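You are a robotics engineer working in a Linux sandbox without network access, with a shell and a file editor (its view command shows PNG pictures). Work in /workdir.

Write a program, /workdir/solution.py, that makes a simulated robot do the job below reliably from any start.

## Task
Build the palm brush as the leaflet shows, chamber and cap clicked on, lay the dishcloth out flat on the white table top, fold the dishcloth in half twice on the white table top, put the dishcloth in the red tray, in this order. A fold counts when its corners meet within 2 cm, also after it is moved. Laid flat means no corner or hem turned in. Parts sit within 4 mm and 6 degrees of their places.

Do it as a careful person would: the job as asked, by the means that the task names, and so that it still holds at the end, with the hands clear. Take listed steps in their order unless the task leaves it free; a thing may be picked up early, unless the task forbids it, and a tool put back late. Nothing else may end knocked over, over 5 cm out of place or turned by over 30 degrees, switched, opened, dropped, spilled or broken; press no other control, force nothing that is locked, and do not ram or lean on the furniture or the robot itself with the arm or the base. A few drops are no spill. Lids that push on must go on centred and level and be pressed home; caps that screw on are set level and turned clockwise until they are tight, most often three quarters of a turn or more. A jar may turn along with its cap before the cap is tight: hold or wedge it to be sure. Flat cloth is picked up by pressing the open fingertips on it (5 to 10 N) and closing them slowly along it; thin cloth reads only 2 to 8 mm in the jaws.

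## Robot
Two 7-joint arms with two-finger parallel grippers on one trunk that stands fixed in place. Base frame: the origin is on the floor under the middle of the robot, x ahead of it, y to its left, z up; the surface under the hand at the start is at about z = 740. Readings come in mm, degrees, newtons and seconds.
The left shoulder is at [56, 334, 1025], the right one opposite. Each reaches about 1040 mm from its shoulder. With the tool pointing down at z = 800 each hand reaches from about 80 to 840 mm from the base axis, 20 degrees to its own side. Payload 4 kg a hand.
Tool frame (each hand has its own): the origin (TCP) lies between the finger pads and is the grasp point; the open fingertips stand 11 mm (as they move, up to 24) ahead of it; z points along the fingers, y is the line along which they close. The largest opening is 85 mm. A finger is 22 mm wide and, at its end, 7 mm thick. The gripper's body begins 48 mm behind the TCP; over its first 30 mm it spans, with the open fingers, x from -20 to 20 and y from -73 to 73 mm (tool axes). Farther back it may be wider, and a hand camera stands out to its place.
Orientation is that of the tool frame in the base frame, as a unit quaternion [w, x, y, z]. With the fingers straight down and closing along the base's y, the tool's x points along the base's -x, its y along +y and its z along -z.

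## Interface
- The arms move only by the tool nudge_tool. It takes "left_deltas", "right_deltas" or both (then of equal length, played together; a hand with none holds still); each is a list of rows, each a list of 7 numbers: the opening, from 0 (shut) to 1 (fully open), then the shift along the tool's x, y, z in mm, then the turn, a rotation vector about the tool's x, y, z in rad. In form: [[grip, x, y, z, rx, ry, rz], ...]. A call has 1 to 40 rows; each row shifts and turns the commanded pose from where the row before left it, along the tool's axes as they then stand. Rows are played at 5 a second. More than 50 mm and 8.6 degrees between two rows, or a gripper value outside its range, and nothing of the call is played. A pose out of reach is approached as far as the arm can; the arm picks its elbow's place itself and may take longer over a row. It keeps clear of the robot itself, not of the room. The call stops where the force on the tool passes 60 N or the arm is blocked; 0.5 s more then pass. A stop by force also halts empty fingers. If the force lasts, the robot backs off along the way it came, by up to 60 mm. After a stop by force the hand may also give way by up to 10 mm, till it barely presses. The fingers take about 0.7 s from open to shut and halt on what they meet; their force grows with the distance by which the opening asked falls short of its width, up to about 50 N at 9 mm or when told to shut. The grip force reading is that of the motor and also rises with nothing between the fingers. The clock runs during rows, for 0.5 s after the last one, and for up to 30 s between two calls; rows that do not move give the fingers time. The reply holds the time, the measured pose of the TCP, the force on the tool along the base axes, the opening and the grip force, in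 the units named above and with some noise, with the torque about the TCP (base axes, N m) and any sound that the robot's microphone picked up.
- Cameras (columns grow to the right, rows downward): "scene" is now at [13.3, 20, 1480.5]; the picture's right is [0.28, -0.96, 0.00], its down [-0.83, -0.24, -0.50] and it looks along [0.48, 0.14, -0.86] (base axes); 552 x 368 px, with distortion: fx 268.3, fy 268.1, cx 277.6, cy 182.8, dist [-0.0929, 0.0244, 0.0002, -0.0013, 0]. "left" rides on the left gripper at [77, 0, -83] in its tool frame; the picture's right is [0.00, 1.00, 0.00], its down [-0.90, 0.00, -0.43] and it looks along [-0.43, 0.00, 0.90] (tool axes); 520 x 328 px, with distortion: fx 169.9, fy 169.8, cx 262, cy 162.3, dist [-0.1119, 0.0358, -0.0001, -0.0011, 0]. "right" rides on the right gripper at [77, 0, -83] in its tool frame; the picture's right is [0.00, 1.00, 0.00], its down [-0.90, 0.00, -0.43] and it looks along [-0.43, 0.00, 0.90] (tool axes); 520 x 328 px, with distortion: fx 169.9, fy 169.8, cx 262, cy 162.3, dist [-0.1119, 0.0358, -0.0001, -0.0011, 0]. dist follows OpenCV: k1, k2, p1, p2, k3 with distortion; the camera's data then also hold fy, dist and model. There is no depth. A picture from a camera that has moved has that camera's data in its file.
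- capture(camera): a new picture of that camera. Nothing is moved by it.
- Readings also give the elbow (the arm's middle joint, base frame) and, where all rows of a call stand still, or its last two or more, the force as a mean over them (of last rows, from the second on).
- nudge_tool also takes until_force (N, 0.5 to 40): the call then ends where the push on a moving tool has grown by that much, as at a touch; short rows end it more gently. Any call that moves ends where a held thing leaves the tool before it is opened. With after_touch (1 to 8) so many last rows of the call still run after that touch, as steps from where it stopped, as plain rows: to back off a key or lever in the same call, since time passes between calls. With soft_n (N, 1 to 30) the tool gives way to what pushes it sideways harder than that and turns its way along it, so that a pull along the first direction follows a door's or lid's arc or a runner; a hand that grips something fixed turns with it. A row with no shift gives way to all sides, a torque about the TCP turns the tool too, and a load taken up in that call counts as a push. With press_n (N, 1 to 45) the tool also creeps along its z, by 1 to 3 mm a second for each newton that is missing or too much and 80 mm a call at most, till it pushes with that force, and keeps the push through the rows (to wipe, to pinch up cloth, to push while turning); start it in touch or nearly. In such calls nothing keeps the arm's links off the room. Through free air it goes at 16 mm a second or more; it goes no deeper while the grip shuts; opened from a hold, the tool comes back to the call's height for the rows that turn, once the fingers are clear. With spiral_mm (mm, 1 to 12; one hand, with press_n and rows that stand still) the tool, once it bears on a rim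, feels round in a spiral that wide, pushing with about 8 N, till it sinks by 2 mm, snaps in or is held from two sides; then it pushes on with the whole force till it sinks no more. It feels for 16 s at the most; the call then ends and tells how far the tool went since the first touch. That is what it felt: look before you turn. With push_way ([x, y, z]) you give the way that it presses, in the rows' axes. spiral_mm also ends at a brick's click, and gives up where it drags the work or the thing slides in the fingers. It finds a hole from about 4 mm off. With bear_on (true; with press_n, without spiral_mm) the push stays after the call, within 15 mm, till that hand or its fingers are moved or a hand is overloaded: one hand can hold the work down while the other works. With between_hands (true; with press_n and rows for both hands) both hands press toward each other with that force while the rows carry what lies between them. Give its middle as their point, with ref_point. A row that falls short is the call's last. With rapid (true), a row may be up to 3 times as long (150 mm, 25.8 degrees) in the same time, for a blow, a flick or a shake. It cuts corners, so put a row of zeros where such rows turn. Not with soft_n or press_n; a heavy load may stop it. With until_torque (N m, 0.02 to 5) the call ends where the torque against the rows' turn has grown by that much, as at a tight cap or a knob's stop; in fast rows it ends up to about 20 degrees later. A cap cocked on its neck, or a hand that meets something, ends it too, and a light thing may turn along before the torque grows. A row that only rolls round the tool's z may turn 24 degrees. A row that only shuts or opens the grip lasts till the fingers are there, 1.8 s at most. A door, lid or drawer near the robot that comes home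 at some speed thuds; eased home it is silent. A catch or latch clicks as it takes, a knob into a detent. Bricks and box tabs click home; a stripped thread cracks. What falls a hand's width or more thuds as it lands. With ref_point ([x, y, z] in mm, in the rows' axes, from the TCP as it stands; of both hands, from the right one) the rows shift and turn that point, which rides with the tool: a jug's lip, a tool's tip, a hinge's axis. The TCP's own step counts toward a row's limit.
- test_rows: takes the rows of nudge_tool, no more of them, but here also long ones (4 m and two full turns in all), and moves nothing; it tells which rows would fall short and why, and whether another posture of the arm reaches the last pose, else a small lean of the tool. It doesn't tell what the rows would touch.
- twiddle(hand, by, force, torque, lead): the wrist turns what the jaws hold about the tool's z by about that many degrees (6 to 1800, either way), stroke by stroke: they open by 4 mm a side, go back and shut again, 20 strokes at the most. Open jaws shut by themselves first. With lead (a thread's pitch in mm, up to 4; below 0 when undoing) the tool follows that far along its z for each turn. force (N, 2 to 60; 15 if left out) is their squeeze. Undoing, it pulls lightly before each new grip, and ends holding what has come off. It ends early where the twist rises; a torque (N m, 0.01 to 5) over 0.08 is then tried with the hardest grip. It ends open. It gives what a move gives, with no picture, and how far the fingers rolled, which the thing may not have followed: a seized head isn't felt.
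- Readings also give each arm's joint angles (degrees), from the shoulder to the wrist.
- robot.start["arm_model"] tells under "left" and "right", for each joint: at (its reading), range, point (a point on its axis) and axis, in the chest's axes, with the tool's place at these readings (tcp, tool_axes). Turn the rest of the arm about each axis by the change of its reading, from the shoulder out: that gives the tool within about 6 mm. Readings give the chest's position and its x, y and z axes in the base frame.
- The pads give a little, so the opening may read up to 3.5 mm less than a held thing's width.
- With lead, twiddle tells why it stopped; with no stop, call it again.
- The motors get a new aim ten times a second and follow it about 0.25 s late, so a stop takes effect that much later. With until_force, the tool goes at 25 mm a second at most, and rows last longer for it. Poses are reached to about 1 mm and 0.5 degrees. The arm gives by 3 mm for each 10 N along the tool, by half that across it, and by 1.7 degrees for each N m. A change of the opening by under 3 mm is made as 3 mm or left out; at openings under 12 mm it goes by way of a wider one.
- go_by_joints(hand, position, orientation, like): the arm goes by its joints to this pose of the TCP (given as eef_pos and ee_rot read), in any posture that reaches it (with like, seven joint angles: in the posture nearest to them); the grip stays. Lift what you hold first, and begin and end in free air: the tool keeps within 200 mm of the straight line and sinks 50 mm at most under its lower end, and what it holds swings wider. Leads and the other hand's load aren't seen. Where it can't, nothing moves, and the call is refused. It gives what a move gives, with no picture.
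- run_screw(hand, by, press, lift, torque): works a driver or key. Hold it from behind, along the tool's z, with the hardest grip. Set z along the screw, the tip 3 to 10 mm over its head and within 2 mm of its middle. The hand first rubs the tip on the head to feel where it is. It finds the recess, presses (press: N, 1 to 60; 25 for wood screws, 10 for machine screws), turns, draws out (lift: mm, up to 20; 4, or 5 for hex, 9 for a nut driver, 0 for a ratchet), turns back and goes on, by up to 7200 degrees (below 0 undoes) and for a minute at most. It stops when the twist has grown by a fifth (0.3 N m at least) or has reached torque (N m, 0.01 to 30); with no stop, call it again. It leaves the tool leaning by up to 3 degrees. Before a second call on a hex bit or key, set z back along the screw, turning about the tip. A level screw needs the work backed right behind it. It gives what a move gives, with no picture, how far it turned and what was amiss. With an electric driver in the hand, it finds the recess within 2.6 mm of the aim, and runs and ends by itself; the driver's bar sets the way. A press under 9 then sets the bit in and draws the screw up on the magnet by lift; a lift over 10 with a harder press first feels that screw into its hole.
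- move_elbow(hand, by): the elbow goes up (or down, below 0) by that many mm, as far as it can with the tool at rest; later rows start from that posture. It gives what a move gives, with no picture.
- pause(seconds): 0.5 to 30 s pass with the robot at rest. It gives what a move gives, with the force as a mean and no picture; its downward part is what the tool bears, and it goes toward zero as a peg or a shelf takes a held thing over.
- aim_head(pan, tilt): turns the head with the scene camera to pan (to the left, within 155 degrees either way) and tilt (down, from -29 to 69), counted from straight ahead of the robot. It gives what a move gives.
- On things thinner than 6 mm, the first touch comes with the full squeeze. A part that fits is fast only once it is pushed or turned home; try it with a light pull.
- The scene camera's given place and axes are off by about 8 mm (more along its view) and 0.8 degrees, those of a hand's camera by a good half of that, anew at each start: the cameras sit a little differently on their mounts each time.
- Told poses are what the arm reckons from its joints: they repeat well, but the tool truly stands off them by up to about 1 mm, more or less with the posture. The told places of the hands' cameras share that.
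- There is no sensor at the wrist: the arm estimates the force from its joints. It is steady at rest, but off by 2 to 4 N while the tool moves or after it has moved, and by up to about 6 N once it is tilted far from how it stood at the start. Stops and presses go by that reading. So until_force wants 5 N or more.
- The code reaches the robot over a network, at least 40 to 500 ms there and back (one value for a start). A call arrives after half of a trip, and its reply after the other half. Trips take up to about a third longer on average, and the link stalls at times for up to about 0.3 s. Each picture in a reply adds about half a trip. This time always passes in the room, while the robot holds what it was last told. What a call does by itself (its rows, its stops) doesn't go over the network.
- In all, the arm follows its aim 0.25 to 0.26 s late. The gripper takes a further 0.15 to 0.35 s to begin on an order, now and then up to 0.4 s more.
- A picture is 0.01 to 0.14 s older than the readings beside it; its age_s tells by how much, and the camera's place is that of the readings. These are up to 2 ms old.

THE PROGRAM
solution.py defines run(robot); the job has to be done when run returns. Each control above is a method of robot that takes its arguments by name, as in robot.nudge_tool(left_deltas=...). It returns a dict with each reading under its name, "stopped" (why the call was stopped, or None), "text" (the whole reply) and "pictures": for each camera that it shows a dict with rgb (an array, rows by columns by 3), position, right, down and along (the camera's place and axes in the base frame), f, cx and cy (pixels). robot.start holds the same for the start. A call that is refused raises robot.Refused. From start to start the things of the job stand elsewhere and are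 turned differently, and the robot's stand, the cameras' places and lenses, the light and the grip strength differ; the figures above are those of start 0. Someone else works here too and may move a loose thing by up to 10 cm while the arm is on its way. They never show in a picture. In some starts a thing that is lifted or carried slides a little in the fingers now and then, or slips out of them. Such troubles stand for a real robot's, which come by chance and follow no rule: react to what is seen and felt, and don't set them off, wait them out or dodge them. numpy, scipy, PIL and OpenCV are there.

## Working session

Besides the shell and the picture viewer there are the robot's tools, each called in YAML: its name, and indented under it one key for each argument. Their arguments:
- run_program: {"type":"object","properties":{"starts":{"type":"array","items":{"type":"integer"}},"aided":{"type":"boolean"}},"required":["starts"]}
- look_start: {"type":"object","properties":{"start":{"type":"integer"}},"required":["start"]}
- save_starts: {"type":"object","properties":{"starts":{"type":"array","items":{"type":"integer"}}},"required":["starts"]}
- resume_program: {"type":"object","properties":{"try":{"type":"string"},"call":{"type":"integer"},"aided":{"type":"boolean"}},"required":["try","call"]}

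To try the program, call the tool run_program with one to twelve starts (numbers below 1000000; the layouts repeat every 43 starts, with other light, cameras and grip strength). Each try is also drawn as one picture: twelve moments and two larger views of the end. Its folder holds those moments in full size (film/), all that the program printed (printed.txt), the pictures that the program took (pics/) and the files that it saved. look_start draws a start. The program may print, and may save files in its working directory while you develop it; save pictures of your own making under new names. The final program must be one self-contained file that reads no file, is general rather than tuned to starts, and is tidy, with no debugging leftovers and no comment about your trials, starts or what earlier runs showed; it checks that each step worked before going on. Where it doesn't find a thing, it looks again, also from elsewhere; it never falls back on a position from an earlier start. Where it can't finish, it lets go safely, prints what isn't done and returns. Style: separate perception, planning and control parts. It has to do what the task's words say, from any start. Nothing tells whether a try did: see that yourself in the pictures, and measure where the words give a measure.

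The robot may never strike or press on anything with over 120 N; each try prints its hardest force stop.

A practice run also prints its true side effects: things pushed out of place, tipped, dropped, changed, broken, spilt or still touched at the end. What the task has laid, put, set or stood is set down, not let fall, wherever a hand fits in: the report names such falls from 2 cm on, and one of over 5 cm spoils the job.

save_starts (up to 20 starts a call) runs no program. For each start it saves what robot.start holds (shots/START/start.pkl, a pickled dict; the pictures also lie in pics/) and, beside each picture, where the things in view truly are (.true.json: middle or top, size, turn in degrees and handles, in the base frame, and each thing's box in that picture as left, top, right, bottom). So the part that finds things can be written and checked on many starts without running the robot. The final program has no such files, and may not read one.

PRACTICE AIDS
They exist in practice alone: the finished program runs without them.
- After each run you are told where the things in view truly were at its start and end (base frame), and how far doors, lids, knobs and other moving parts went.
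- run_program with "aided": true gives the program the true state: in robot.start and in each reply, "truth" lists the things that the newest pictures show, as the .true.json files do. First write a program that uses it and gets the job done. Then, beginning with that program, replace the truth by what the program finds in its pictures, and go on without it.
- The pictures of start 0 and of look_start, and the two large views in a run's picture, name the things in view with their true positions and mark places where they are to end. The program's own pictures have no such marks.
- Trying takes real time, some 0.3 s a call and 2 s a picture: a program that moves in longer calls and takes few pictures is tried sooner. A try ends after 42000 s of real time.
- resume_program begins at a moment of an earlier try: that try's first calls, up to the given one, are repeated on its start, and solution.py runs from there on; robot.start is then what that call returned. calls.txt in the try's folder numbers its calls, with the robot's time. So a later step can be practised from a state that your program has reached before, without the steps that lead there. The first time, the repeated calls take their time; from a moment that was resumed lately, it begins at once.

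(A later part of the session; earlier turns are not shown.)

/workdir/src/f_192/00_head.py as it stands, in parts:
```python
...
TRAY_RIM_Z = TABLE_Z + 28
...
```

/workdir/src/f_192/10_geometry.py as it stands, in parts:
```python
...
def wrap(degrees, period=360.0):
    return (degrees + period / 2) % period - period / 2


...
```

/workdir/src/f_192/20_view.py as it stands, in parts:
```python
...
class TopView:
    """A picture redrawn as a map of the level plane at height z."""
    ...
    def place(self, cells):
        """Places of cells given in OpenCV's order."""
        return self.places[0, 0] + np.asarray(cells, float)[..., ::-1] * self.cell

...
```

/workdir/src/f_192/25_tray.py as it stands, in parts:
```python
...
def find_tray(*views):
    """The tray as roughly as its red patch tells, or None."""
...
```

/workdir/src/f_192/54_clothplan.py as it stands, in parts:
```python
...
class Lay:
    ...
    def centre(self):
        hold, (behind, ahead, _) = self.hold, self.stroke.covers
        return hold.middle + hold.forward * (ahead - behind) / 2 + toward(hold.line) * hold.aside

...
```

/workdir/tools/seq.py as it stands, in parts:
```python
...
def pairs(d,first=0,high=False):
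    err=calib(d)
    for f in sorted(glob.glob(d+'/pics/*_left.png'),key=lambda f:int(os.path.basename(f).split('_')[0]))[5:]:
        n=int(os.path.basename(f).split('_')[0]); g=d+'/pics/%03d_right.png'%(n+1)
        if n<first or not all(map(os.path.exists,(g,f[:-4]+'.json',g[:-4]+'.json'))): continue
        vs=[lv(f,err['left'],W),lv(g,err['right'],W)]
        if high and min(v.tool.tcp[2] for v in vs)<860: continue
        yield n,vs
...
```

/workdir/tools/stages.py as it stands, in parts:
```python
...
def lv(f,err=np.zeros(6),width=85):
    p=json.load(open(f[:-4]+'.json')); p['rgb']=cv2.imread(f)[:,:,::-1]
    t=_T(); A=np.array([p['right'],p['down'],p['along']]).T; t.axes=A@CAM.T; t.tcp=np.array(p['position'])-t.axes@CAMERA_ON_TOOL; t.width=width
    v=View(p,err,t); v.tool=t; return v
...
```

```bash
cd /workdir && cat tools/seq.py; cat f/25_tray.py; ls runs/192_start1100; ls runs/192_start1100/pics | grep scene | head -50; cat mk
```

```text
import sys; sys.path.insert(0,'/workdir/tools')
from stages import *
def calib(d):
    err={}
    for h in HANDS:
        vs=[lv(f) for f in sorted(glob.glob(d+f'/pics/*_{h}.png'))[1:5]]
        err[h]=fit_tray(vs,find_tray(*vs))[1]
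    return err
def pairs(d,first=0,high=False):
    err=calib(d)
    for f in sorted(glob.glob(d+'/pics/*_left.png'),key=lambda f:int(os.path.basename(f).split('_')[0]))[5:]:
        n=int(os.path.basename(f).split('_')[0]); g=d+'/pics/%03d_right.png'%(n+1)
        if n<first or not all(map(os.path.exists,(g,f[:-4]+'.json',g[:-4]+'.json'))): continue
        vs=[lv(f,err['left'],W),lv(g,err['right'],W)]
        if high and min(v.tool.tcp[2] for v in vs)<860: continue
        yield n,vs
if __name__=='__main__':
    d='/workdir/runs/'+sys.argv[1]; ims=[]
    for n,vs in pairs(d,int(sys.argv[2])):
        c=find_cloth(vs,Table(205,-640))
        if c is None: continue
        im=pic(vs,c.centre,175,1.25); cv2.putText(im,f'{n}',(3,12),0,.4,(0,0,0)); ims.append(im)
        fr=c.frame(90); print(n,c.centre.round(),fr.sides.round(),fr.cuts.round(),round(c.area/CLOTH_SIDE**2,3),[int(v.tool.tcp[2]) for v in vs])
    sheet(ims,5)
@dataclass(frozen=True)
class Tray:
    centre: np.ndarray
    yaw: float  # of its longer sides

    @property
    def axes(self):
        return np.array([toward(self.yaw), toward(self.yaw + 90)])

    @property
    def corners(self):
        signs = np.array([[1, 1], [-1, 1], [-1, -1], [1, -1]])
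        return self.centre + signs * np.array(TRAY_SIZE) / 2 @ self.axes

    def depths(self, points):
        """How far inside the rim these points lie."""
        return np.mean(TRAY_SIZE) / 2 - np.abs((points - self.centre) @ self.axes.T).max(axis=1)

    def rim(self):
        """Points along the outside of the rim, and the way out at each."""
        points, outward = [], []
        for a, b in zip(self.corners, np.roll(self.corners, -1, axis=0)):
            points += list(np.linspace(a, b, 21)[2:-2])
            outward += [-left_of(unit(b - a))] * 17
        return at_height(points, TRAY_RIM_Z), at_height(outward, 0.0)


def find_tray(*views):
    """The tray as roughly as its red patch tells, or None."""
    tops = [TopView(view, TRAY_RIM_Z - 6, (150, -450), (800, 500), 3.0) for view in views]
    top, red = tops[0], np.any([(top.red > 0.6) & (top.blue > -0.3) & top.seen for top in tops], axis=0)
    for patch in top.patches(red):
        centre, size, angle = cv2.minAreaRect(cv2.findNonZero(patch.astype(np.uint8)))
        if all(abs(side * top.cell - np.mean(TRAY_SIZE)) < 30 for side in size):
            return Tray(top.place(centre), 90 - angle)
    return None


def fit_tray(views, rough):
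    """Fit the tray's rim, and with it the camera's mount error, to pictures of one camera.

    Returns the tray, the mount error and the typical misfit in mm.
    """
    def rim_pixels(tray, reach):
        found = [find_edges(view, view.tints[..., 0], *tray.rim(), reach) for view in views]
        return [(pixels[contrast > 0.3], contrast > 0.3) for pixels, contrast in found]

    def misfits(guess, edges):
        points, outward = Tray(guess[:2], guess[2]).rim()
        parts = [(guess[:2] - rough.centre) * 0.02, guess[3:4] * 0.3, guess[4:7] * 0.15, guess[7:] * 1.5]
        for view, (pixels, good) in zip(views, edges):
            view.correct(guess[4:])
            if good.any():
                off = ((view.on_plane(pixels, TRAY_RIM_Z) - points[good, :2]) * outward[good, :2]).sum(1)
                parts.append(off - guess[3] * (view.position[2] - TRAY_RIM_Z) / view.focal[0])
        return np.concatenate(parts)

    results = []
    for quarter in (0, 90):
        guess = np.array([*rough.centre, rough.yaw + quarter, *np.zeros(7)])
        for reach in (28.0, 10.0, 7.0):
            for view in views:
                view.correct(guess[4:])
            edges = rim_pixels(Tray(guess[:2], guess[2]), reach)
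            guess = least_squares(misfits, guess, args=(edges,), loss="soft_l1", f_scale=0.5,
                                  max_nfev=15).x
        left = np.abs(misfits(guess, edges)[9:])
        shown = sum(view.shows(view.project(Tray(guess[:2], guess[2]).rim()[0])).sum() for view in views)
        misfit = float(np.percentile(left, 90)) if len(left) > max(0.85 * shown, 30) else math.inf
        results.append((Tray(guess[:2], guess[2]), guess[4:], misfit))
    return min(results, key=lambda result: result[2])
calls.txt
film
film.png
pics
printed.txt
solution.py
000_scene.json
000_scene.png
004_scene.json
004_scene.png
017_scene.json
017_scene.png
018_scene.json
018_scene.png
031_scene.json
031_scene.png
032_scene.json
032_scene.png
057_scene.json
057_scene.png
083_scene.json
083_scene.png
119_scene.json
119_scene.png
152_scene.json
152_scene.png
158_scene.json
158_scene.png
#!/bin/bash
cd /workdir
python - "$@" <<'P'
import sys,glob
s='\n\n'.join(open(f).read().rstrip('\n')+'\n' for f in sorted(glob.glob('f/*.py')))
if len(sys.argv)>1: s+='\n\n'+open('d/common.py').read()+''.join('\n'+open('d/'+n+'.py').read() for n in sys.argv[1:])
open('solution.py','w').write(s); compile(s,'solution.py','exec')
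P
```

```bash
cd /workdir && cat f/54_clothplan.py f/62_fingers.py
```

```text
class Bench:
    """The free part of the white table and what stands around it."""

    def __init__(self, table, tray, brush):
        self.table, self.tray = table, tray
        rim = np.vstack([np.linspace(a, b, 30) for a, b in zip(tray.corners, np.roll(tray.corners, 1, axis=0))])
        beside = grid_of((table.front + 270, table.right - 130), (800, table.right - 29), 20.0).reshape(-1, 2)
        self.columns = np.vstack([at_height(rim, TRAY_RIM_Z), at_height(beside, TABLE_Z + 42),
                                  columns_of(brush, DISH.diameter / 2, TABLE_Z + DISH.height),
                                  columns_of(brush, HEAD.diameter / 2, BRUSH_TOP_Z)])
        self._nearest = cKDTree(self.columns[:, :2])

    @cached_property
    def middle(self):
        """The middle of the place where the cloth is spread."""
        return plan_lay(WIDE_HOLD, SPREADING, self).centre

    @cached_property
    def lane(self):
        """The y at which there is most room to fold the cloth from the front edge."""
        def merit(y):
            hold = SideHold(np.array([self.table.front - EDGE_GAP, y]), 90.0, CLOTH_SIDE / 2 - 2 * SIDE_BITE)
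            target = hold.ahead(CLOTH_SIDE - 22)
            gap = min(map(self.clearance, hold.entering() + hold.flipping(target) + target.leaving(ON_TABLE)))
            strain = max(abs(pose.lean[0]) for stop in hold.entering() for pose in stop.values())
            return min(gap, 25) - 10 * strain - 0.03 * abs(y - FIRST_FOLD.home[1])
        return float(max(np.arange(self.table.right + 110, -170, 10), key=merit))

    def room(self, points):
        """The least distance from any of these points to an edge of the free table."""
        x, y = points.T
        edges = np.minimum.reduce([x - self.table.front, y - self.table.right, LEAFLET_FOOT + 10 - x])
        return float(np.minimum(edges, self._nearest.query(points)[0]).min())

    def clearance(self, poses):
        """The least distance from the hands to their surroundings and to each other."""
        gaps = [Obstacles(self.columns, pose.tip[:2]).clearance(pose) for pose in poses.values()]
        return min(*gaps, gap_between(poses)) if len(poses) == 2 else gaps[0]


def pitched(hand, pose):
    """The pose, leant about its closing line as reach demands; the lowest ends of the fingertips stay put."""
    pitch = reaching(hand, pose, toward(pose.yaw)).lean - pose.lean
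    return Pose.at_tip(pose.tip + tip_edge(pitch), pose.yaw, pose.lean + pitch, pose.width)


@dataclass(frozen=True)
class Hold:
    """How the hands have the cloth between them; line is the heading from the right hand to the left."""

    turns: tuple  # each hand's yaw, less the line
    span: float
    middle: np.ndarray = None
    line: float = 90.0
    way: int = 1  # the cloth is laid down toward line + 90 * way
    aside: float = 0.0  # how far to the left of the hands' middle it hangs

    @property
    def forward(self):
        return toward(self.line + 90 * self.way)

    def _ideal(self, z, lean, width):
        for hand, turn in zip(HANDS, self.turns):
            tip = self.middle + toward(self.line) * SIDE[hand] * self.span / 2
            yield hand, Pose.at_tip(at_height(tip, z), self.line + turn, self.forward * lean, width)

    def poses(self, z, lean=0.0, width=0.0):
        """Both hands with their wrists leaning forward, more or less as reach demands."""
        along = self.forward if lean else None
        return {hand: reaching(hand, pose, along) for hand, pose in self._ideal(z, lean, width)}

    def pinches(self, z, lean, width):
        """Both hands about to take the cloth."""
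        return {hand: pitched(hand, pose) for hand, pose in self._ideal(z, lean, width)}

    def between(self, left, right):
        return replace(self, span=norm(left - right), middle=(left + right) / 2, line=heading(left - right))


OPEN_CORNER = 0.8  # the quality from which a corner counts as lying open
CORNER_FLAP, CORNER_BITE = 20.0, 48.0  # the cloth beyond the fingers and between them
WIDE_HOLD = Hold((0, -180), CLOTH_SIDE - 24)  # cameras toward each other


@dataclass(frozen=True)
class Smoothing:
    """A stroke of one opening finger out over a corner, while the other finger pins the cloth."""

    inset: float  # from the corner to where it starts
    length: float
    pull: float  # how far the pinning finger follows
    roll: float  # below 0, the stroking finger only skims the cloth


CURL = Smoothing(36, 50, 6, 0)
DOG_EAR = Smoothing(54, 66, 0, -1.5)
SKIM = Smoothing(46, 0, 32, 0)


@dataclass(frozen=True)
class Stroke:
    """The way of the fingertips as they lay the cloth down and leave it.

    Its stops are (mm ahead of where they let go, height, forward lean).
    """

    down: tuple
    opening: float
    away: tuple
    covers: tuple  # the laid cloth's extent: behind, ahead and across
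    home: tuple = ()  # where its middle lies best for the next step
    lines: tuple = ()


SPREADING = Stroke(((-305, 300, 0), (-290, 272, 0), (-225, 228, 0), (-25, 22, 0), (0, 7, 0)), 35,
                   ((0, 40, 0),), (262, 34, 296), (492, -220), (90,))
TURNING_OVER = Stroke(((212, 300, 0), (197, 272, 0), (132, 228, 0), (-46, 44, 0), (0, 7, 0)), 35,
                      ((0, 40, 0),), (50, 160, 296), (492, -220), (90,))
FIRST_FOLD = Stroke(((-270, 160, 0), (-155, 122, 5), (-25, 32, 18), (0, 9, 25)), 26,
                    ((20, 22, 25), (20, 70, 10)), (128, 20, 296), (430, -220), (5,))


@dataclass(frozen=True)
class Lay:
    """A stroke placed on the table; the hold is that at which the hands let go."""

    hold: Hold
    stroke: Stroke

    @staticmethod
    def around(centre, line, hold, stroke):
        """The lay that leaves the cloth's middle at centre."""
        hold = replace(hold, line=line)
        return Lay(replace(hold, middle=2 * centre - Lay(replace(hold, middle=centre), stroke).centre), stroke)

    @property
    def centre(self):
        hold, (behind, ahead, _) = self.hold, self.stroke.covers
        return hold.middle + hold.forward * (ahead - behind) / 2 + toward(hold.line) * hold.aside

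    def _hold_at(self, ahead):
        return replace(self.hold, middle=self.hold.middle + self.hold.forward * ahead)

    def stops(self, stops, width=0.0):
        return [self._hold_at(ahead).poses(TABLE_Z + height, lean, width) for ahead, height, lean in stops]

    def way_from(self, hold):
        """The stops that lead from above where the cloth was taken to the start of the stroke."""
        ahead, height, lean = self.stroke.down[0]
        start = self._hold_at(ahead)
        return [replace(start, middle=hold.middle + (start.middle - hold.middle) * share,
                        line=hold.line + (start.line - hold.line) * share).poses(TABLE_Z + height, lean * share)
                for share in (0, 0.25, 0.5, 0.75, 1)]

    def footprint(self):
        behind, ahead, across = self.stroke.covers
        shares = grid_of((-0.5, -0.5), (0.51, 0.51), 0.1).reshape(-1, 2)
        return self.centre + shares * [behind + ahead, across] @ [self.hold.forward, toward(self.hold.line)]

    def ease(self, bench):
        """The hands' least clearance on the way, less a charge for leaning otherwise than planned."""
        stroke = self.stroke
        try:
            stops = self.stops([stroke.down[0]]) + self.stops([stroke.down[-1], stroke.away[0]], stroke.opening)
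        except Trouble:
            return -100.0
        strain = max(abs(norm(pose.lean) - stroke.down[-1][2]) for pose in stops[1].values())
        return min(12.0, *(bench.clearance(stop) for stop in stops)) - 0.3 * strain * (stroke is FIRST_FOLD)


def plan_lay(hold, stroke, bench):
    """The best place on the table for a stroke."""
    lays = [Lay.around(np.array(stroke.home) + shift, line, hold, stroke) for line in stroke.lines
            for shift in grid_of((-45, -210), (76, 1), 15.0).reshape(-1, 2)]
    ranked = sorted(((1.5 * min(bench.room(lay.footprint()), 32) - 0.08 * norm(lay.centre - stroke.home)
                      - 0.3 * abs(lay.centre[0] - stroke.home[0]) * (stroke is not FIRST_FOLD)
                      - 0.1 * abs(lay.hold.line - stroke.lines[0]), lay) for lay in lays), key=lambda pair: -pair[0])
    best = -math.inf, None
    for merit, lay in ranked:
        if merit + 2 * 12 > best[0]:
            best = max(best, (merit + 2 * lay.ease(bench), lay), key=lambda pair: pair[0])
    return best[1]


def hold_across(frame):
    """The hold just inside the middles of the flat cloth's left and right hems."""
    left, right = frame.middles[[1, 3]]
    inset = unit(left - right) * 12
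    return WIDE_HOLD.between(left - inset, right + inset)


def closing_along(hand, place, way, width, roll=0.0):
    """The poses that the hand can take on the table at a place, closing along this way."""
    poses = []
    for yaw in (heading(way) + 90, heading(way) - 90):
        pose = Pose.at_tip(at_height(place, TABLE_Z + 8), unwound(hand, place, yaw), way * roll, width)
        if 8 < wrist_turn(hand, place, pose.yaw) < 335:
            with suppress(Trouble):
                poses.append(pitched(hand, pose))
    return poses


def corner_pinches(hand, corner):
    """The poses that close along a corner's diagonal.

    The cloth creases readily across the corners where a pale hem meets a blue one, so both fingers
    go on it there and leave the tip free. At the stiffer corners the outer finger stays on the table.
    """
    flap, roll = (-12.0, 2.2) if corner.even else (CORNER_FLAP, 0.0)
    place = corner.place - corner.outward * (flap + CORNER_BITE / 2)
    return closing_along(hand, place, corner.outward, CORNER_BITE, roll)


def plan_smoothing(hand, corner, outward, stroke, bench):
    """The closed hand just inside a corner, from where it can open out over the tip; None if there is no room."""
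    def merit(pose):
        opening = [pose.shifted(at_height(outward * (width / 2 + stroke.pull), -8)).spread(width)
                   for width in np.linspace(0, stroke.length, 6)]
        gap = min(12.0, *(bench.clearance({hand: stop}) for stop in opening))
        return gap - 0.01 * abs(wrist_turn(hand, pose.tcp, pose.yaw) - 170)
    poses = closing_along(hand, corner - outward * stroke.inset, outward, 0.0, stroke.roll)
    best = max(poses, key=merit, default=None)
    return best if best and merit(best) > 2 else None


def plan_squaring(frame, bench):
    """The stops that stretch the flat cloth's shorter diagonal; None if it lies square enough.

    The halves of a cloth that lies askew would be shifted along each other when it is folded.
    """
    excess = norm(frame.corners[0] - frame.corners[2]) - norm(frame.corners[1] - frame.corners[3]) + 4
    ends = frame.corners[[1, 3] if excess > 0 else [2, 0]]
    outward = np.outer([1, -1], unit(ends[0] - ends[1]))
    starts, stretch = ends - outward * 50, min(9 + 0.7 * abs(excess), 24)
    return plan_presses(starts, starts + outward * stretch / 2, bench) if abs(excess) > 4 else None


def corner_pairs(cloth):
    """Pairs of corners (left, right) to hang the cloth from, best first, each with its merit and way to lay."""
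    pairs = []
    for left, right in itertools.permutations(cloth.extremes(), 2):
        across = left.place - right.place
        skew, span = abs(wrap(heading(across) - 90)), norm(across)
        if skew < 65 and 120 < span < CLOTH_SIDE + 25:
            way = -1 if left_of(across) @ (cloth.centre - right.place) > 0 else 1
            beyond = ((cloth.outline - right.place) @ left_of(unit(across)) * way).max()
            merit = left.quality + right.quality + span / 400 - beyond / 150 - skew / 200 - 0.1 * way
            pairs.append((merit, way, (left, right)))
    return sorted(pairs, key=lambda pair: -pair[0])


def plan_hanging(corners, way, centre, bench):
    """The pinches at two corners and the hold that hangs the cloth from them; None if there is no room."""
    plans = []
    for pair in itertools.product(*map(corner_pinches, HANDS, corners)):
        yaws = [pose.yaw + wrap(SIDE[hand] * (90 + 45 * way) - heading(corner.outward))
                for hand, pose, corner in zip(HANDS, pair, corners)]
        left, right = (pose.tip[:2] for pose in pair)
        hold = Hold(tuple(yaw - 90 for yaw in yaws), min(norm(left - right), 230), (left + right) / 2,
                    way=way, aside=24.0 * (corners[1].even - corners[0].even))
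        pinches = dict(zip(HANDS, pair))
        turns = [wrist_turn(hand, [x, centre[1] + SIDE[hand] * 120], yaw)
                 for x in (335, 650) for hand, yaw in zip(HANDS, yaws)]
        gap = min(bench.clearance(pinches), bench.clearance(replace(hold, middle=centre).poses(1000)))
        if gap > 6 and all(5 < turn < 338 for turn in turns) and max(norm(pose.lean) for pose in pair) < 32:
            winding = sum(abs(abs(yaw) - 90) for yaw in yaws)
            plans.append((min(gap, 20) - 0.02 * winding, pinches, hold))
    return max(plans, key=lambda plan: plan[0])[1:] if plans else None


def plans_for_spreading(cloth, bench, count, clean):
    """The best few pinches and holds for hanging the cloth; if clean, only by neighbouring corners that lie open."""
    plans = (plan_hanging((left, right), way, bench.middle, bench) for _, way, (left, right) in corner_pairs(cloth)
             if not clean or (min(left.quality, right.quality) >= OPEN_CORNER and left.even != right.even))
    return list(itertools.islice(filter(None, plans), count))


def plan_trail(hand, bench):
    """The poses that hang the cloth from one hand and draw it out on the table."""
    direction = -50
    yaw = unwound(hand, bench.middle, direction + SIDE[hand] * 90)
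    tips = [at_height(bench.middle + toward(direction) * ahead, TABLE_Z + height)
            for ahead, height in ((-150, 430), (-160, 385), (-115, 300), (90, 22), (110, 7))]
    return [reaching(hand, Pose.at_tip(tip, yaw)) for tip in tips]


def sliding(poses, shifts):
    """The stops of a straight slide."""
    count = math.ceil(max(map(norm, shifts)) / 12)
    return [{hand: pose.shifted(at_height(shift * share, 0.0)) for (hand, pose), shift in zip(poses.items(), shifts)}
            for share in np.linspace(0, 1, count + 1)]


def plan_presses(starts, ends, bench):
    """The stops by which the closed hands can slide between these places, clear of all else; or None."""
    if any(left[1] < right[1] - 50 for left, right in (starts, ends)):
        return None  # the arms would cross
    options, apart = [], min(norm(left - right) for left, right in (starts, ends))
    for hand, start, end in zip(HANDS, starts, ends):
        away = unit(unit(start - starts.mean(axis=0)) + [0, SIDE[hand]]) * 15 * ramp(apart, 240, 140)
        poses = []
        for yaw in usable_yaws(hand, start, 45)[1:]:
            leans = [reaching(hand, Pose.at_tip(at_height(place, TABLE_Z), yaw, away)).lean for place in (start, end)]
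            lean = max(leans, key=lambda lean: norm(lean - away))
            poses.append([Pose.at_tip(at_height(place, TABLE_Z + 10), yaw, lean) for place in (start, end)])
        options.append(poses)

    def gap(pair):
        return min(bench.clearance(dict(zip(HANDS, stop))) for stop in zip(*pair))
    best = max(itertools.product(*options), key=lambda pair: min(gap(pair), 15)
               - 0.02 * sum(abs(way[0].yaw - SIDE[hand] * 120) for hand, way in zip(HANDS, pair)))
    return sliding({hand: way[0] for hand, way in zip(HANDS, best)}, ends - starts) if gap(best) > 6 else None


def plan_drawing(cloth, bench):
    """The stops that draw two tips of the cloth apart and away from the rest of it, and their mean shift; or None.

    A rolled tip is pressed farther in, since its raised point would be creased under.
    """
    for _, way, corners in corner_pairs(cloth)[:6]:
        starts = np.array([corner.place - corner.outward * (30 if corner.rolled else 12) for corner in corners])
        x = np.clip(-way * ((-way * starts[:, 0]).max() + 25), bench.table.front + 60, 640)
        ends = np.array([[x, bench.middle[1] + SIDE[hand] * 135] for hand in HANDS])
        stops = plan_presses(starts, ends, bench)
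        if stops and np.linalg.norm(ends - starts, axis=1).max() > 20:
            return stops, (ends - starts).mean(axis=0)
    return None


def plan_slide(cloth, bench):
    """Where to slide a heap: toward the robot, so that its far corners trail out of it."""
    x = np.clip(cloth.centre[0] - 140, max(bench.table.front + 110, 400), 470)
    return np.array([x, min(max(cloth.centre[1], bench.table.right + 190), bench.middle[1])])


def plan_fetch(cloth, bench):
    """The right hand's pinch on the cloth that keeps farthest from the tray's rim and closes along it."""
    tray, places = bench.tray, cloth.centre + (cloth.outline - cloth.centre) * 0.7
    place = places[np.abs(tray.depths(places)).argmax()]
    along = tray.axes[np.abs(tray.axes @ (place - tray.centre)).argmin()]
    poses = [pose.raised(14) for pose in closing_along("right", place, along, 36.0)]
    poses = [pose for pose in poses if bench.clearance({"right": pose}) > 3]
    if not poses:
        raise Trouble("there is no room to take the cloth off the tray")
    return poses[0]


def survey_poses(centre, z):
    """Both hands above the cloth, each camera taking in one half of it."""
    return {hand: camera_above(hand, centre + [0, SIDE[hand] * 68], z, SIDE[hand] * 90, 0.0) for hand in HANDS}
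class ClothHands:
    """What the fingers can do with cloth."""

    def __init__(self, arms):
        self.arms = arms

    def shut(self, hands):
        """Shut the fingers, anew where they stalled with little force."""
        arms = self.arms
        arms.set_width(hands, 0)
        for _ in range(2):
            weak = [hand for hand in hands if arms.squeeze(hand) < 25]
            if weak:
                arms.move({hand: arms.pose(hand).opened(arms.width(hand) + 3.2) for hand in weak})
                arms.set_width(weak, 0)

    def pinch(self, poses, force):
        """Press the open fingertips on the cloth and draw them together along it."""
        arms, width = self.arms, max(pose.width for pose in poses.values())
        arms.move(poses, step=12.0, within=25.0)
        arms.press(poses, force, [width] * 4 + [*np.arange(width - 7, 8.2, -7), 5])
        self.shut(list(poses))

    def take_by_faces(self, folded, thickness):
        """From beside the overhang, put a finger under each of its corners and close on them.

        Returns whether both hands got this thickness of cloth; if not, they let go again.
        """
        (above, beside, under), closing = folded.entering(), folded.hold().closing()
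        self.arms.move(beside, step=15.0)
        self.arms.move(under, step=8.0)
        self.arms.move(*closing)
        self.shut(HANDS)
        if min(map(self.arms.width, HANDS)) >= thickness:
            return True
        self.arms.move(*closing[::-1], under, beside, above, step=12.0)
        return False

    def put_down(self, hold, way, turns=(HANDS,)):
        """Let go of the end that was held by its faces, the hands of each turn together, and take them away."""
        for hands in turns:
            ajar, opened, *away = ({hand: stop[hand] for hand in hands} for stop in hold.leaving(way))
            self.arms.move(ajar, opened)
            self.arms.set_width(hands, 24)
            self.arms.move(*away, step=8.0)
        self.arms.travel(hold.poses(200, 135, way[-1][-1], 24, 50))
        self.arms.park()

    def holding(self, thickness=ONE_PLY):
        return [hand for hand in HANDS if self.arms.asked_width[hand] == 0 and self.arms.width(hand) >= thickness]

    def check(self, thickness=ONE_PLY):
        if len(self.holding(thickness)) < 2:
            raise Trouble("a hand holds too little of the cloth")

    def tension(self, line):
        return float((self.arms.force("right") - self.arms.force("left"))[:2] @ toward(line)) / 2

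    def stretch(self, lay):
        """Part the hands until the cloth between them is taut; return the lay with that span."""
        slack = self.tension(lay.hold.line)
        while lay.hold.span < WIDE_HOLD.span:
            span = min(lay.hold.span + (8 if lay.hold.span > 225 else 14), WIDE_HOLD.span)
            wider = replace(lay, hold=replace(lay.hold, span=span))
            self.arms.move(*wider.stops(lay.stroke.down[:1]), within=20.0)
            if self.tension(lay.hold.line) - slack > 3.5:
                self.arms.move(*lay.stops(lay.stroke.down[:1]))
                break
            lay = wider
        return lay

    def carry(self, hold, lay):
        """Lift the cloth and bring it to the start of the lay."""
        way = lay.way_from(hold)
        self.arms.move(way[0], step=20.0)
        self.check()
        self.arms.move(*way[1:], step=25.0)
        self.check()

    def lay_down(self, lay):
        self.arms.move(*lay.stops(lay.stroke.down[1:]), step=15.0)

    def leave(self, lay):
        self.arms.set_width(HANDS, lay.stroke.opening)
        self.arms.move(*lay.stops(lay.stroke.away, lay.stroke.opening), step=12.0)

    def stroke_out(self, outward, length, pull=0.0):
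        """Open the fingers on the table: the outer ones draw the corners flat, the inner ones follow by only pull."""
        widths = [0, 0, 0, *np.linspace(8, length, 10)]
        self.arms.press(outward, 7, widths, {hand: way * (length / 2 + pull) for hand, way in outward.items()})
        self.arms.rise(outward, 40)

    def unpinch(self, outward):
        self.stroke_out(outward, CORNER_BITE + CORNER_FLAP - 2)

    def trail(self, hand, poses):
        """Lift the cloth with one hand, lay it down along these poses and let go."""
        arms = self.arms
        with suppress(Trouble):
            arms.rise([hand], poses[1].tip[2] - arms.pose(hand).tip[2])
        if arms.wound(hand):
            arms.unwind(hand, poses[0])
        arms.move(*({hand: pose} for pose in poses), step=20.0)
        self.unpinch({hand: unit(poses[-1].tip[:2] - poses[0].tip[:2])})

    def smooth(self, poses, outward, stroke):
        self.arms.fly({hand: pose.raised(40) for hand, pose in poses.items()}, over=865)
        self.arms.move(poses, step=12.0, within=25.0)
        self.arms.press(poses, 8, [0] * 3)
        self.stroke_out({hand: outward[hand] for hand in poses}, stroke.length, stroke.pull)

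    def pat(self, hand, pose, shift):
        """Skim out over a corner without bearing on the cloth, which would drag it, then press the corner down."""
        self.arms.fly({hand: pose.raised(40)}, over=865)
        self.arms.move({hand: pose}, {hand: pose.shifted(at_height(shift, 0.0))}, step=7.0)
        self.arms.press([hand], 8, [0] * 7)
        self.arms.rise([hand], 40)

    def drag(self, way):
        """Press on the cloth at the first stop and slide it along the table through the others."""
        arms = self.arms
        arms.fly({hand: reaching(hand, pose.tip_at(TABLE_Z + 75)) for hand, pose in way[0].items()}, over=865)
        arms.move(way[0], step=12.0, within=40.0)
        arms.press_along(way, 9)
        arms.rise(way[0], 80)
```

```bash
cd /workdir && cat > tools/traytrack.py <<'E'
import sys; sys.path.insert(0,'/workdir/tools')
from seq import *
d='/workdir/runs/'+sys.argv[1]
for f in sorted(glob.glob(d+'/pics/*_scene.png')):
    t=find_tray(lv(f)); print(os.path.basename(f), t and (t.centre.round(), round(wrap(t.yaw,90))))
for n,vs in pairs(d,int(sys.argv[2])):
    t=find_tray(*vs)
    print(n, t and (t.centre.round(), round(wrap(t.yaw,90))))
E
python tools/traytrack.py 192_start1100 160; python tools/stages.py 192 0 6 v/a.png; python tools/stages.py 192 6 12 v/b.png
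```

```text
000_scene.png (array([329.,  59.]), 3)
004_scene.png (array([329.,  60.]), 3)
017_scene.png (array([329.,  60.]), 4)
018_scene.png (array([329.,  60.]), 3)
031_scene.png (array([329.,  60.]), 4)
032_scene.png (array([329.,  60.]), 3)
057_scene.png (array([329.,  60.]), 3)
083_scene.png (array([329.,  60.]), 3)
119_scene.png (array([329.,  60.]), 4)
152_scene.png (array([329.,  60.]), 4)
158_scene.png (array([329.,  60.]), 4)
167 None
175 None
183 None
205 None
213 None
221 None
240 None
248 None
255 None
274 None
282 None
289 None
310 None
317 None
325 None
343 None
351 None
358 None
376 None
385 None
392 None
399 None
418 None
425 None
443 None
451 None
465 None
473 None
494 None
501 None
516 None
523 None
545 None
553 None
573 None
586 None
590 None
594 None
606 None
613 None
621 None
638 None
646 None
653 None
192_start1094 flat [297. 297. 289. 295.] [1. 5. 9. 1.] 0.98
192_start1095 flat [296. 292. 294. 296.] [1. 3. 6. 2.] 0.98
192_start1096 flat [298. 294. 291. 294.] [1. 3. 7. 3.] 0.98
192_start1097 flat [295. 297. 295. 292.] [ 1.  3. 10.  2.] 0.98
192_start1098 flat [294. 294. 291. 290.] [1. 3. 8. 1.] 0.97
192_start1099 flat [297. 292. 294. 294.] [1. 2. 7. 3.] 0.98
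192_start1100 flat [295. 296. 292. 292.] [1. 2. 4. 9.] 0.98
192_start1101 flat [297. 294. 289. 292.] [1. 4. 8. 4.] 0.96
192_start1102 flat [298. 294. 291. 296.] [3. 1. 8. 2.] 0.99
192_start1103 flat [299. 293. 292. 293.] [2. 3. 8. 3.] 0.98
192_start1104 flat [299. 295. 295. 293.] [1. 3. 9. 1.] 0.98
192_start1105 flat [299. 293. 293. 293.] [3. 3. 9. 1.] 0.97
```

View /workdir/v/a.png

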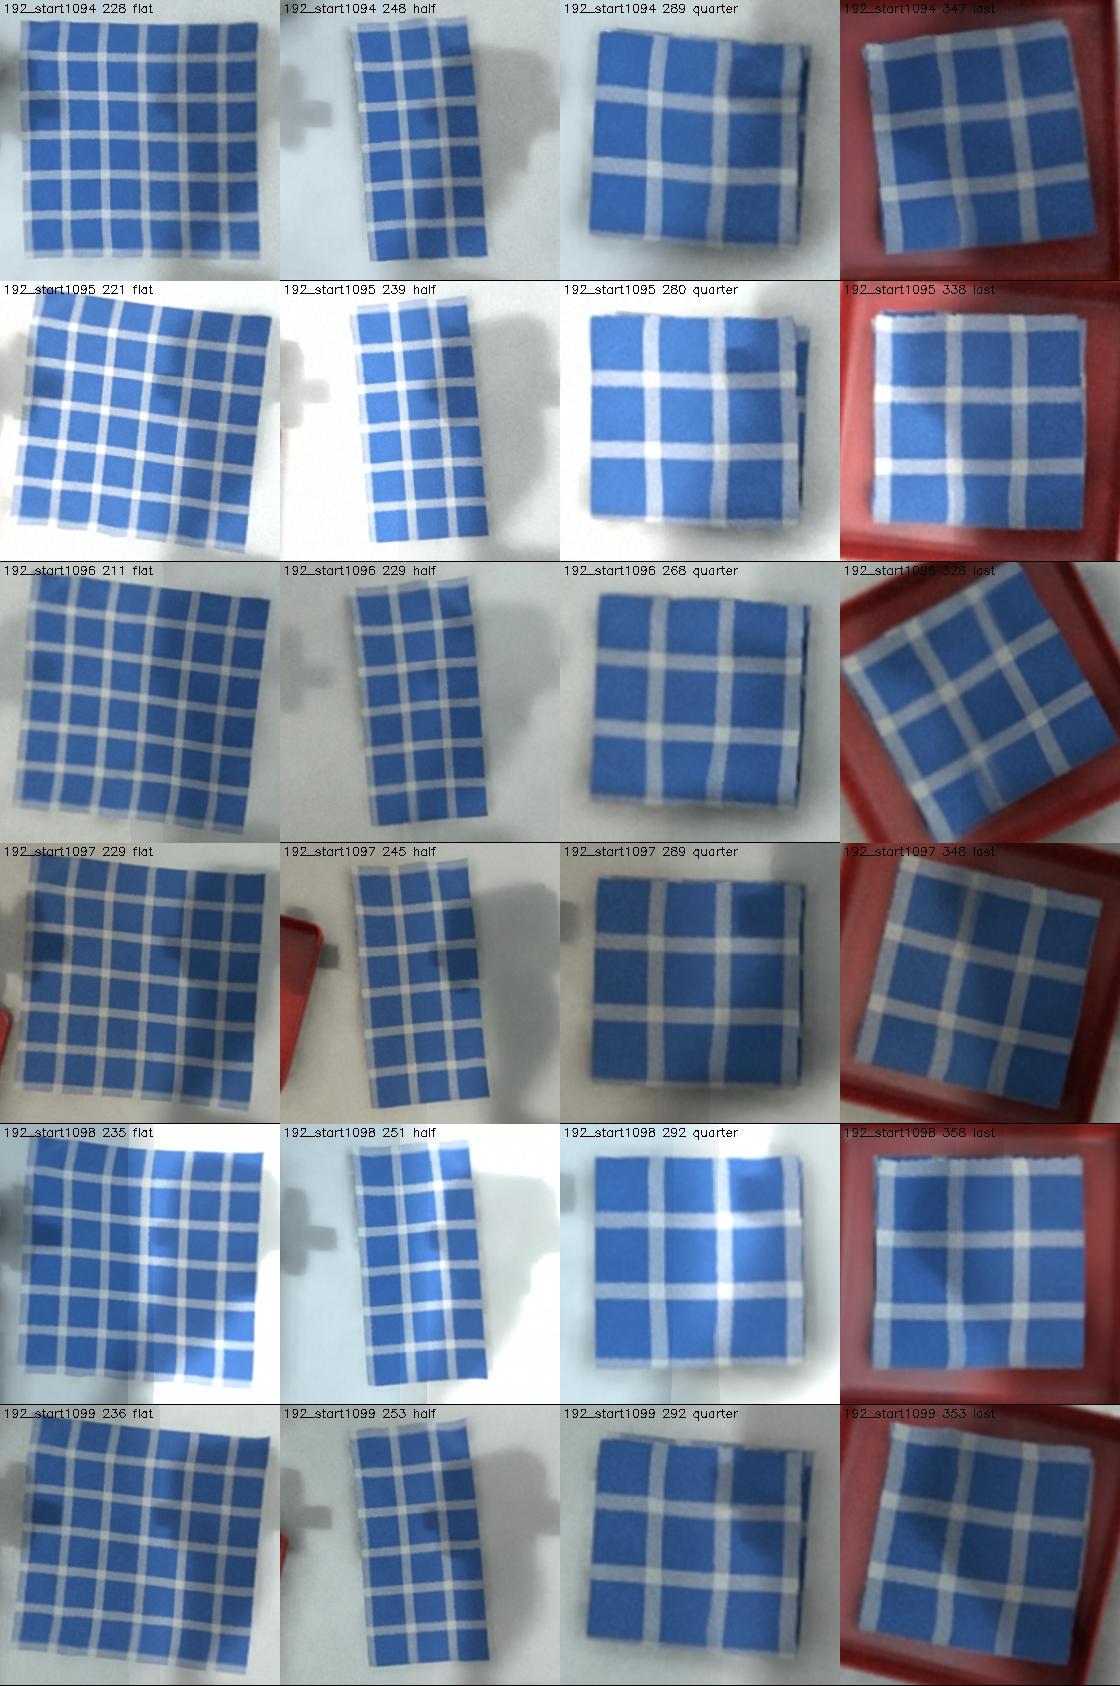

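View /workdir/v/b.png

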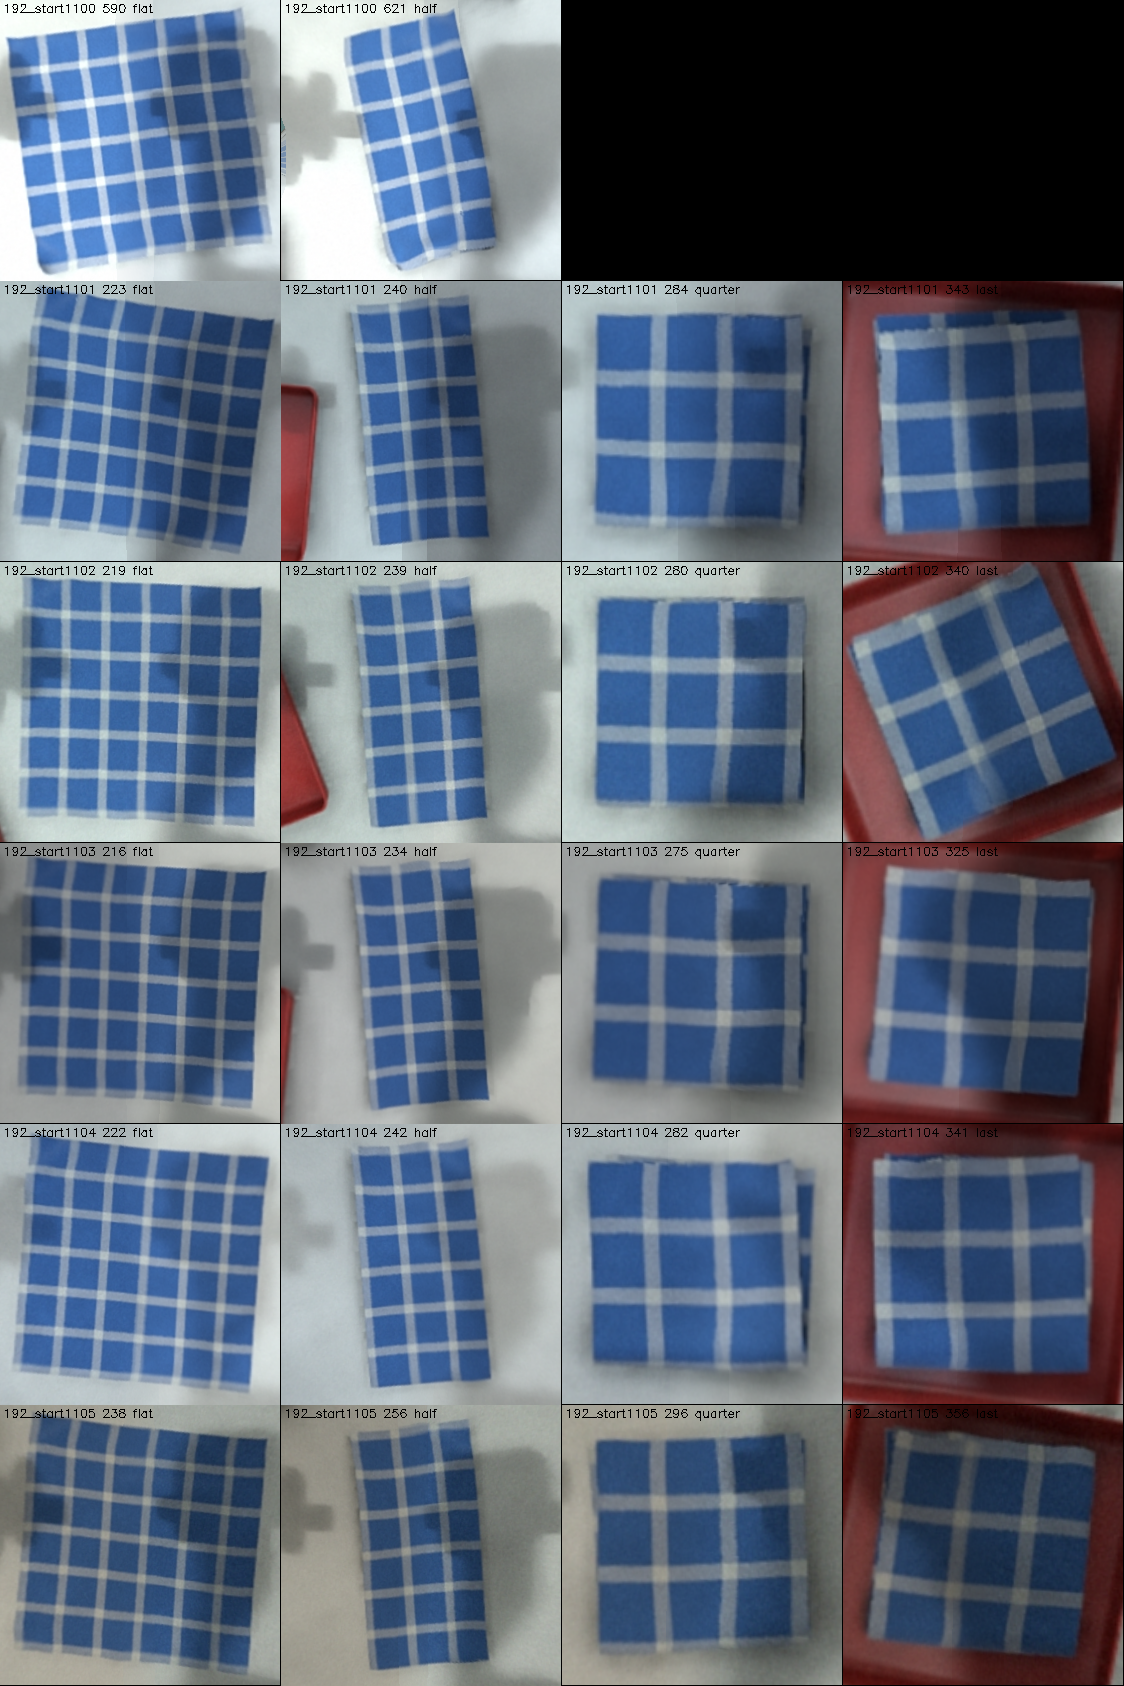

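```bash
cd /workdir && cat > tools/traytrack.py <<'E'
import sys; sys.path.insert(0,'/workdir/tools')
from seq import *
d='/workdir/runs/'+sys.argv[1]
for n,vs in pairs(d,int(sys.argv[2])):
    tops=[TopView(v,TRAY_RIM_Z,(150,-450),(800,500),2.0) for v in vs]
    out=[]
    for top in tops:
        red=(top.red>0.6)&(top.blue>-0.3)&top.seen
        P=np.array([top.place(p) for p in np.argwhere(red)[:,::-1]]) if red.sum()>20 else None
        out.append(None if P is None else (np.percentile(P[:,0],[0.5,99.5]).round(),np.percentile(P[:,1],0.5).round(),int(red.sum())))
    print(n,out)
E
python tools/traytrack.py 192_start1100 160; cat f/72_brush.py | head -5; tail -45 runs/192_start1100/calls.txt | cut -c1-200
```

```text
167 [(array([236., 342.]), np.float64(-58.0), 645), None]
175 [(array([245., 289.]), np.float64(-58.0), 84), None]
183 [None, None]
205 [(array([232., 428.]), np.float64(-52.0), 2573), None]
213 [(array([232., 416.]), np.float64(-56.0), 2001), None]
221 [(array([230., 444.]), np.float64(-50.0), 4409), None]
240 [(array([234., 430.]), np.float64(-52.0), 2615), None]
248 [(array([232., 438.]), np.float64(-50.0), 4011), None]
255 [(array([234., 432.]), np.float64(-52.0), 2805), None]
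274 [(array([234., 428.]), np.float64(-52.0), 2567), None]
282 [(array([230., 438.]), np.float64(-50.0), 4435), None]
289 [(array([234., 431.]), np.float64(-52.0), 2730), None]
310 [(array([234., 430.]), np.float64(-52.0), 2576), None]
317 [(array([232., 422.]), np.float64(-54.0), 2225), None]
325 [(array([234., 434.]), np.float64(-52.0), 2906), None]
343 [(array([234., 430.]), np.float64(-52.0), 2647), None]
351 [(array([232., 440.]), np.float64(-50.0), 4029), None]
358 [(array([234., 406.]), np.float64(-56.0), 1759), None]
376 [(array([232., 436.]), np.float64(-52.0), 3366), None]
385 [(array([234., 432.]), np.float64(-52.0), 2882), None]
392 [(array([232., 436.]), np.float64(-52.0), 3295), None]
399 [(array([232., 440.]), np.float64(-52.0), 3582), None]
418 [(array([234., 428.]), np.float64(-54.0), 2503), None]
425 [(array([234., 402.]), np.float64(-54.0), 1746), None]
443 [(array([226., 396.]), np.float64(-30.0), 1672), None]
451 [(array([224., 419.]), np.float64(-30.0), 2326), None]
465 [(array([224., 422.]), np.float64(-28.0), 2418), None]
473 [(array([226., 339.]), np.float64(-32.0), 685), None]
494 [(array([226., 398.]), np.float64(-30.0), 1704), None]
501 [(array([224., 420.]), np.float64(-28.0), 2368), None]
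516 [(array([224., 418.]), np.float64(-30.0), 2234), None]
523 [(array([226., 381.]), np.float64(-30.0), 1325), None]
545 [(array([224., 420.]), np.float64(-28.0), 2423), None]
553 [(array([224., 424.]), np.float64(-28.0), 2758), None]
573 [(array([226., 396.]), np.float64(-30.0), 1681), None]
586 [(array([226., 368.]), np.float64(-32.0), 1167), None]
590 [(array([226., 394.]), np.float64(-30.0), 1641), None]
594 [None, None]
606 [(array([226., 376.]), np.float64(-30.0), 1272), None]
613 [(array([226., 360.]), np.float64(-30.0), 956), None]
621 [(array([226., 418.]), np.float64(-28.0), 2192), None]
638 [(array([226., 394.]), np.float64(-30.0), 1637), None]
646 [(array([224., 428.]), np.float64(-28.0), 3128), None]
653 [(array([224., 402.]), np.float64(-28.0), 1737), None]
class BrushBuilder:
    """Stacks the parts in the dish: grid, head, chamber, cap."""

    def __init__(self, arms, lookout):
        self.arms, self.lookout = arms, lookout
565 1177.3 s nudge_tool
566 1180.4 s nudge_tool
567 1186.1 s nudge_tool
568 1189.6 s nudge_tool
569 1192.8 s nudge_tool
570 1194.7 s nudge_tool
571 1198.4 s nudge_tool
572 1201.5 s nudge_tool
573 1202.3 s nudge_tool
574 1203.2 s nudge_tool
575 1210.1 s nudge_tool
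576 1213.3 s nudge_tool
577 1214.6 s nudge_tool
578 1217.3 s nudge_tool
579 1217.4 s capture
580 1217.7 s capture
581 1220.8 s nudge_tool
582 1222.7 s nudge_tool
583 1227.5 s nudge_tool
584 1229.4 s nudge_tool
585 1232.0 s nudge_tool
586 1232.2 s capture
587 1232.4 s capture
588 1234.6 s nudge_tool
589 1236.5 s nudge_tool
590 1239.1 s nudge_tool
591 1241.0 s nudge_tool
592 1242.9 s nudge_tool
593 1243.0 s capture
594 1243.3 s capture
595 1248.5 s nudge_tool
596 1250.1 s nudge_tool
597 1254.4 s nudge_tool
598 1260.0 s nudge_tool
599 1262.3 s nudge_tool
600 1263.6 s nudge_tool
601 1265.5 s nudge_tool
602 1269.4 s nudge_tool
603 1271.7 s nudge_tool
604 1272.6 s nudge_tool
605 1273.7 s nudge_tool
606 1280.5 s nudge_tool
607 1283.8 s nudge_tool
608 1285.0 s nudge_tool
609 1290.2 s nudge_tool
```

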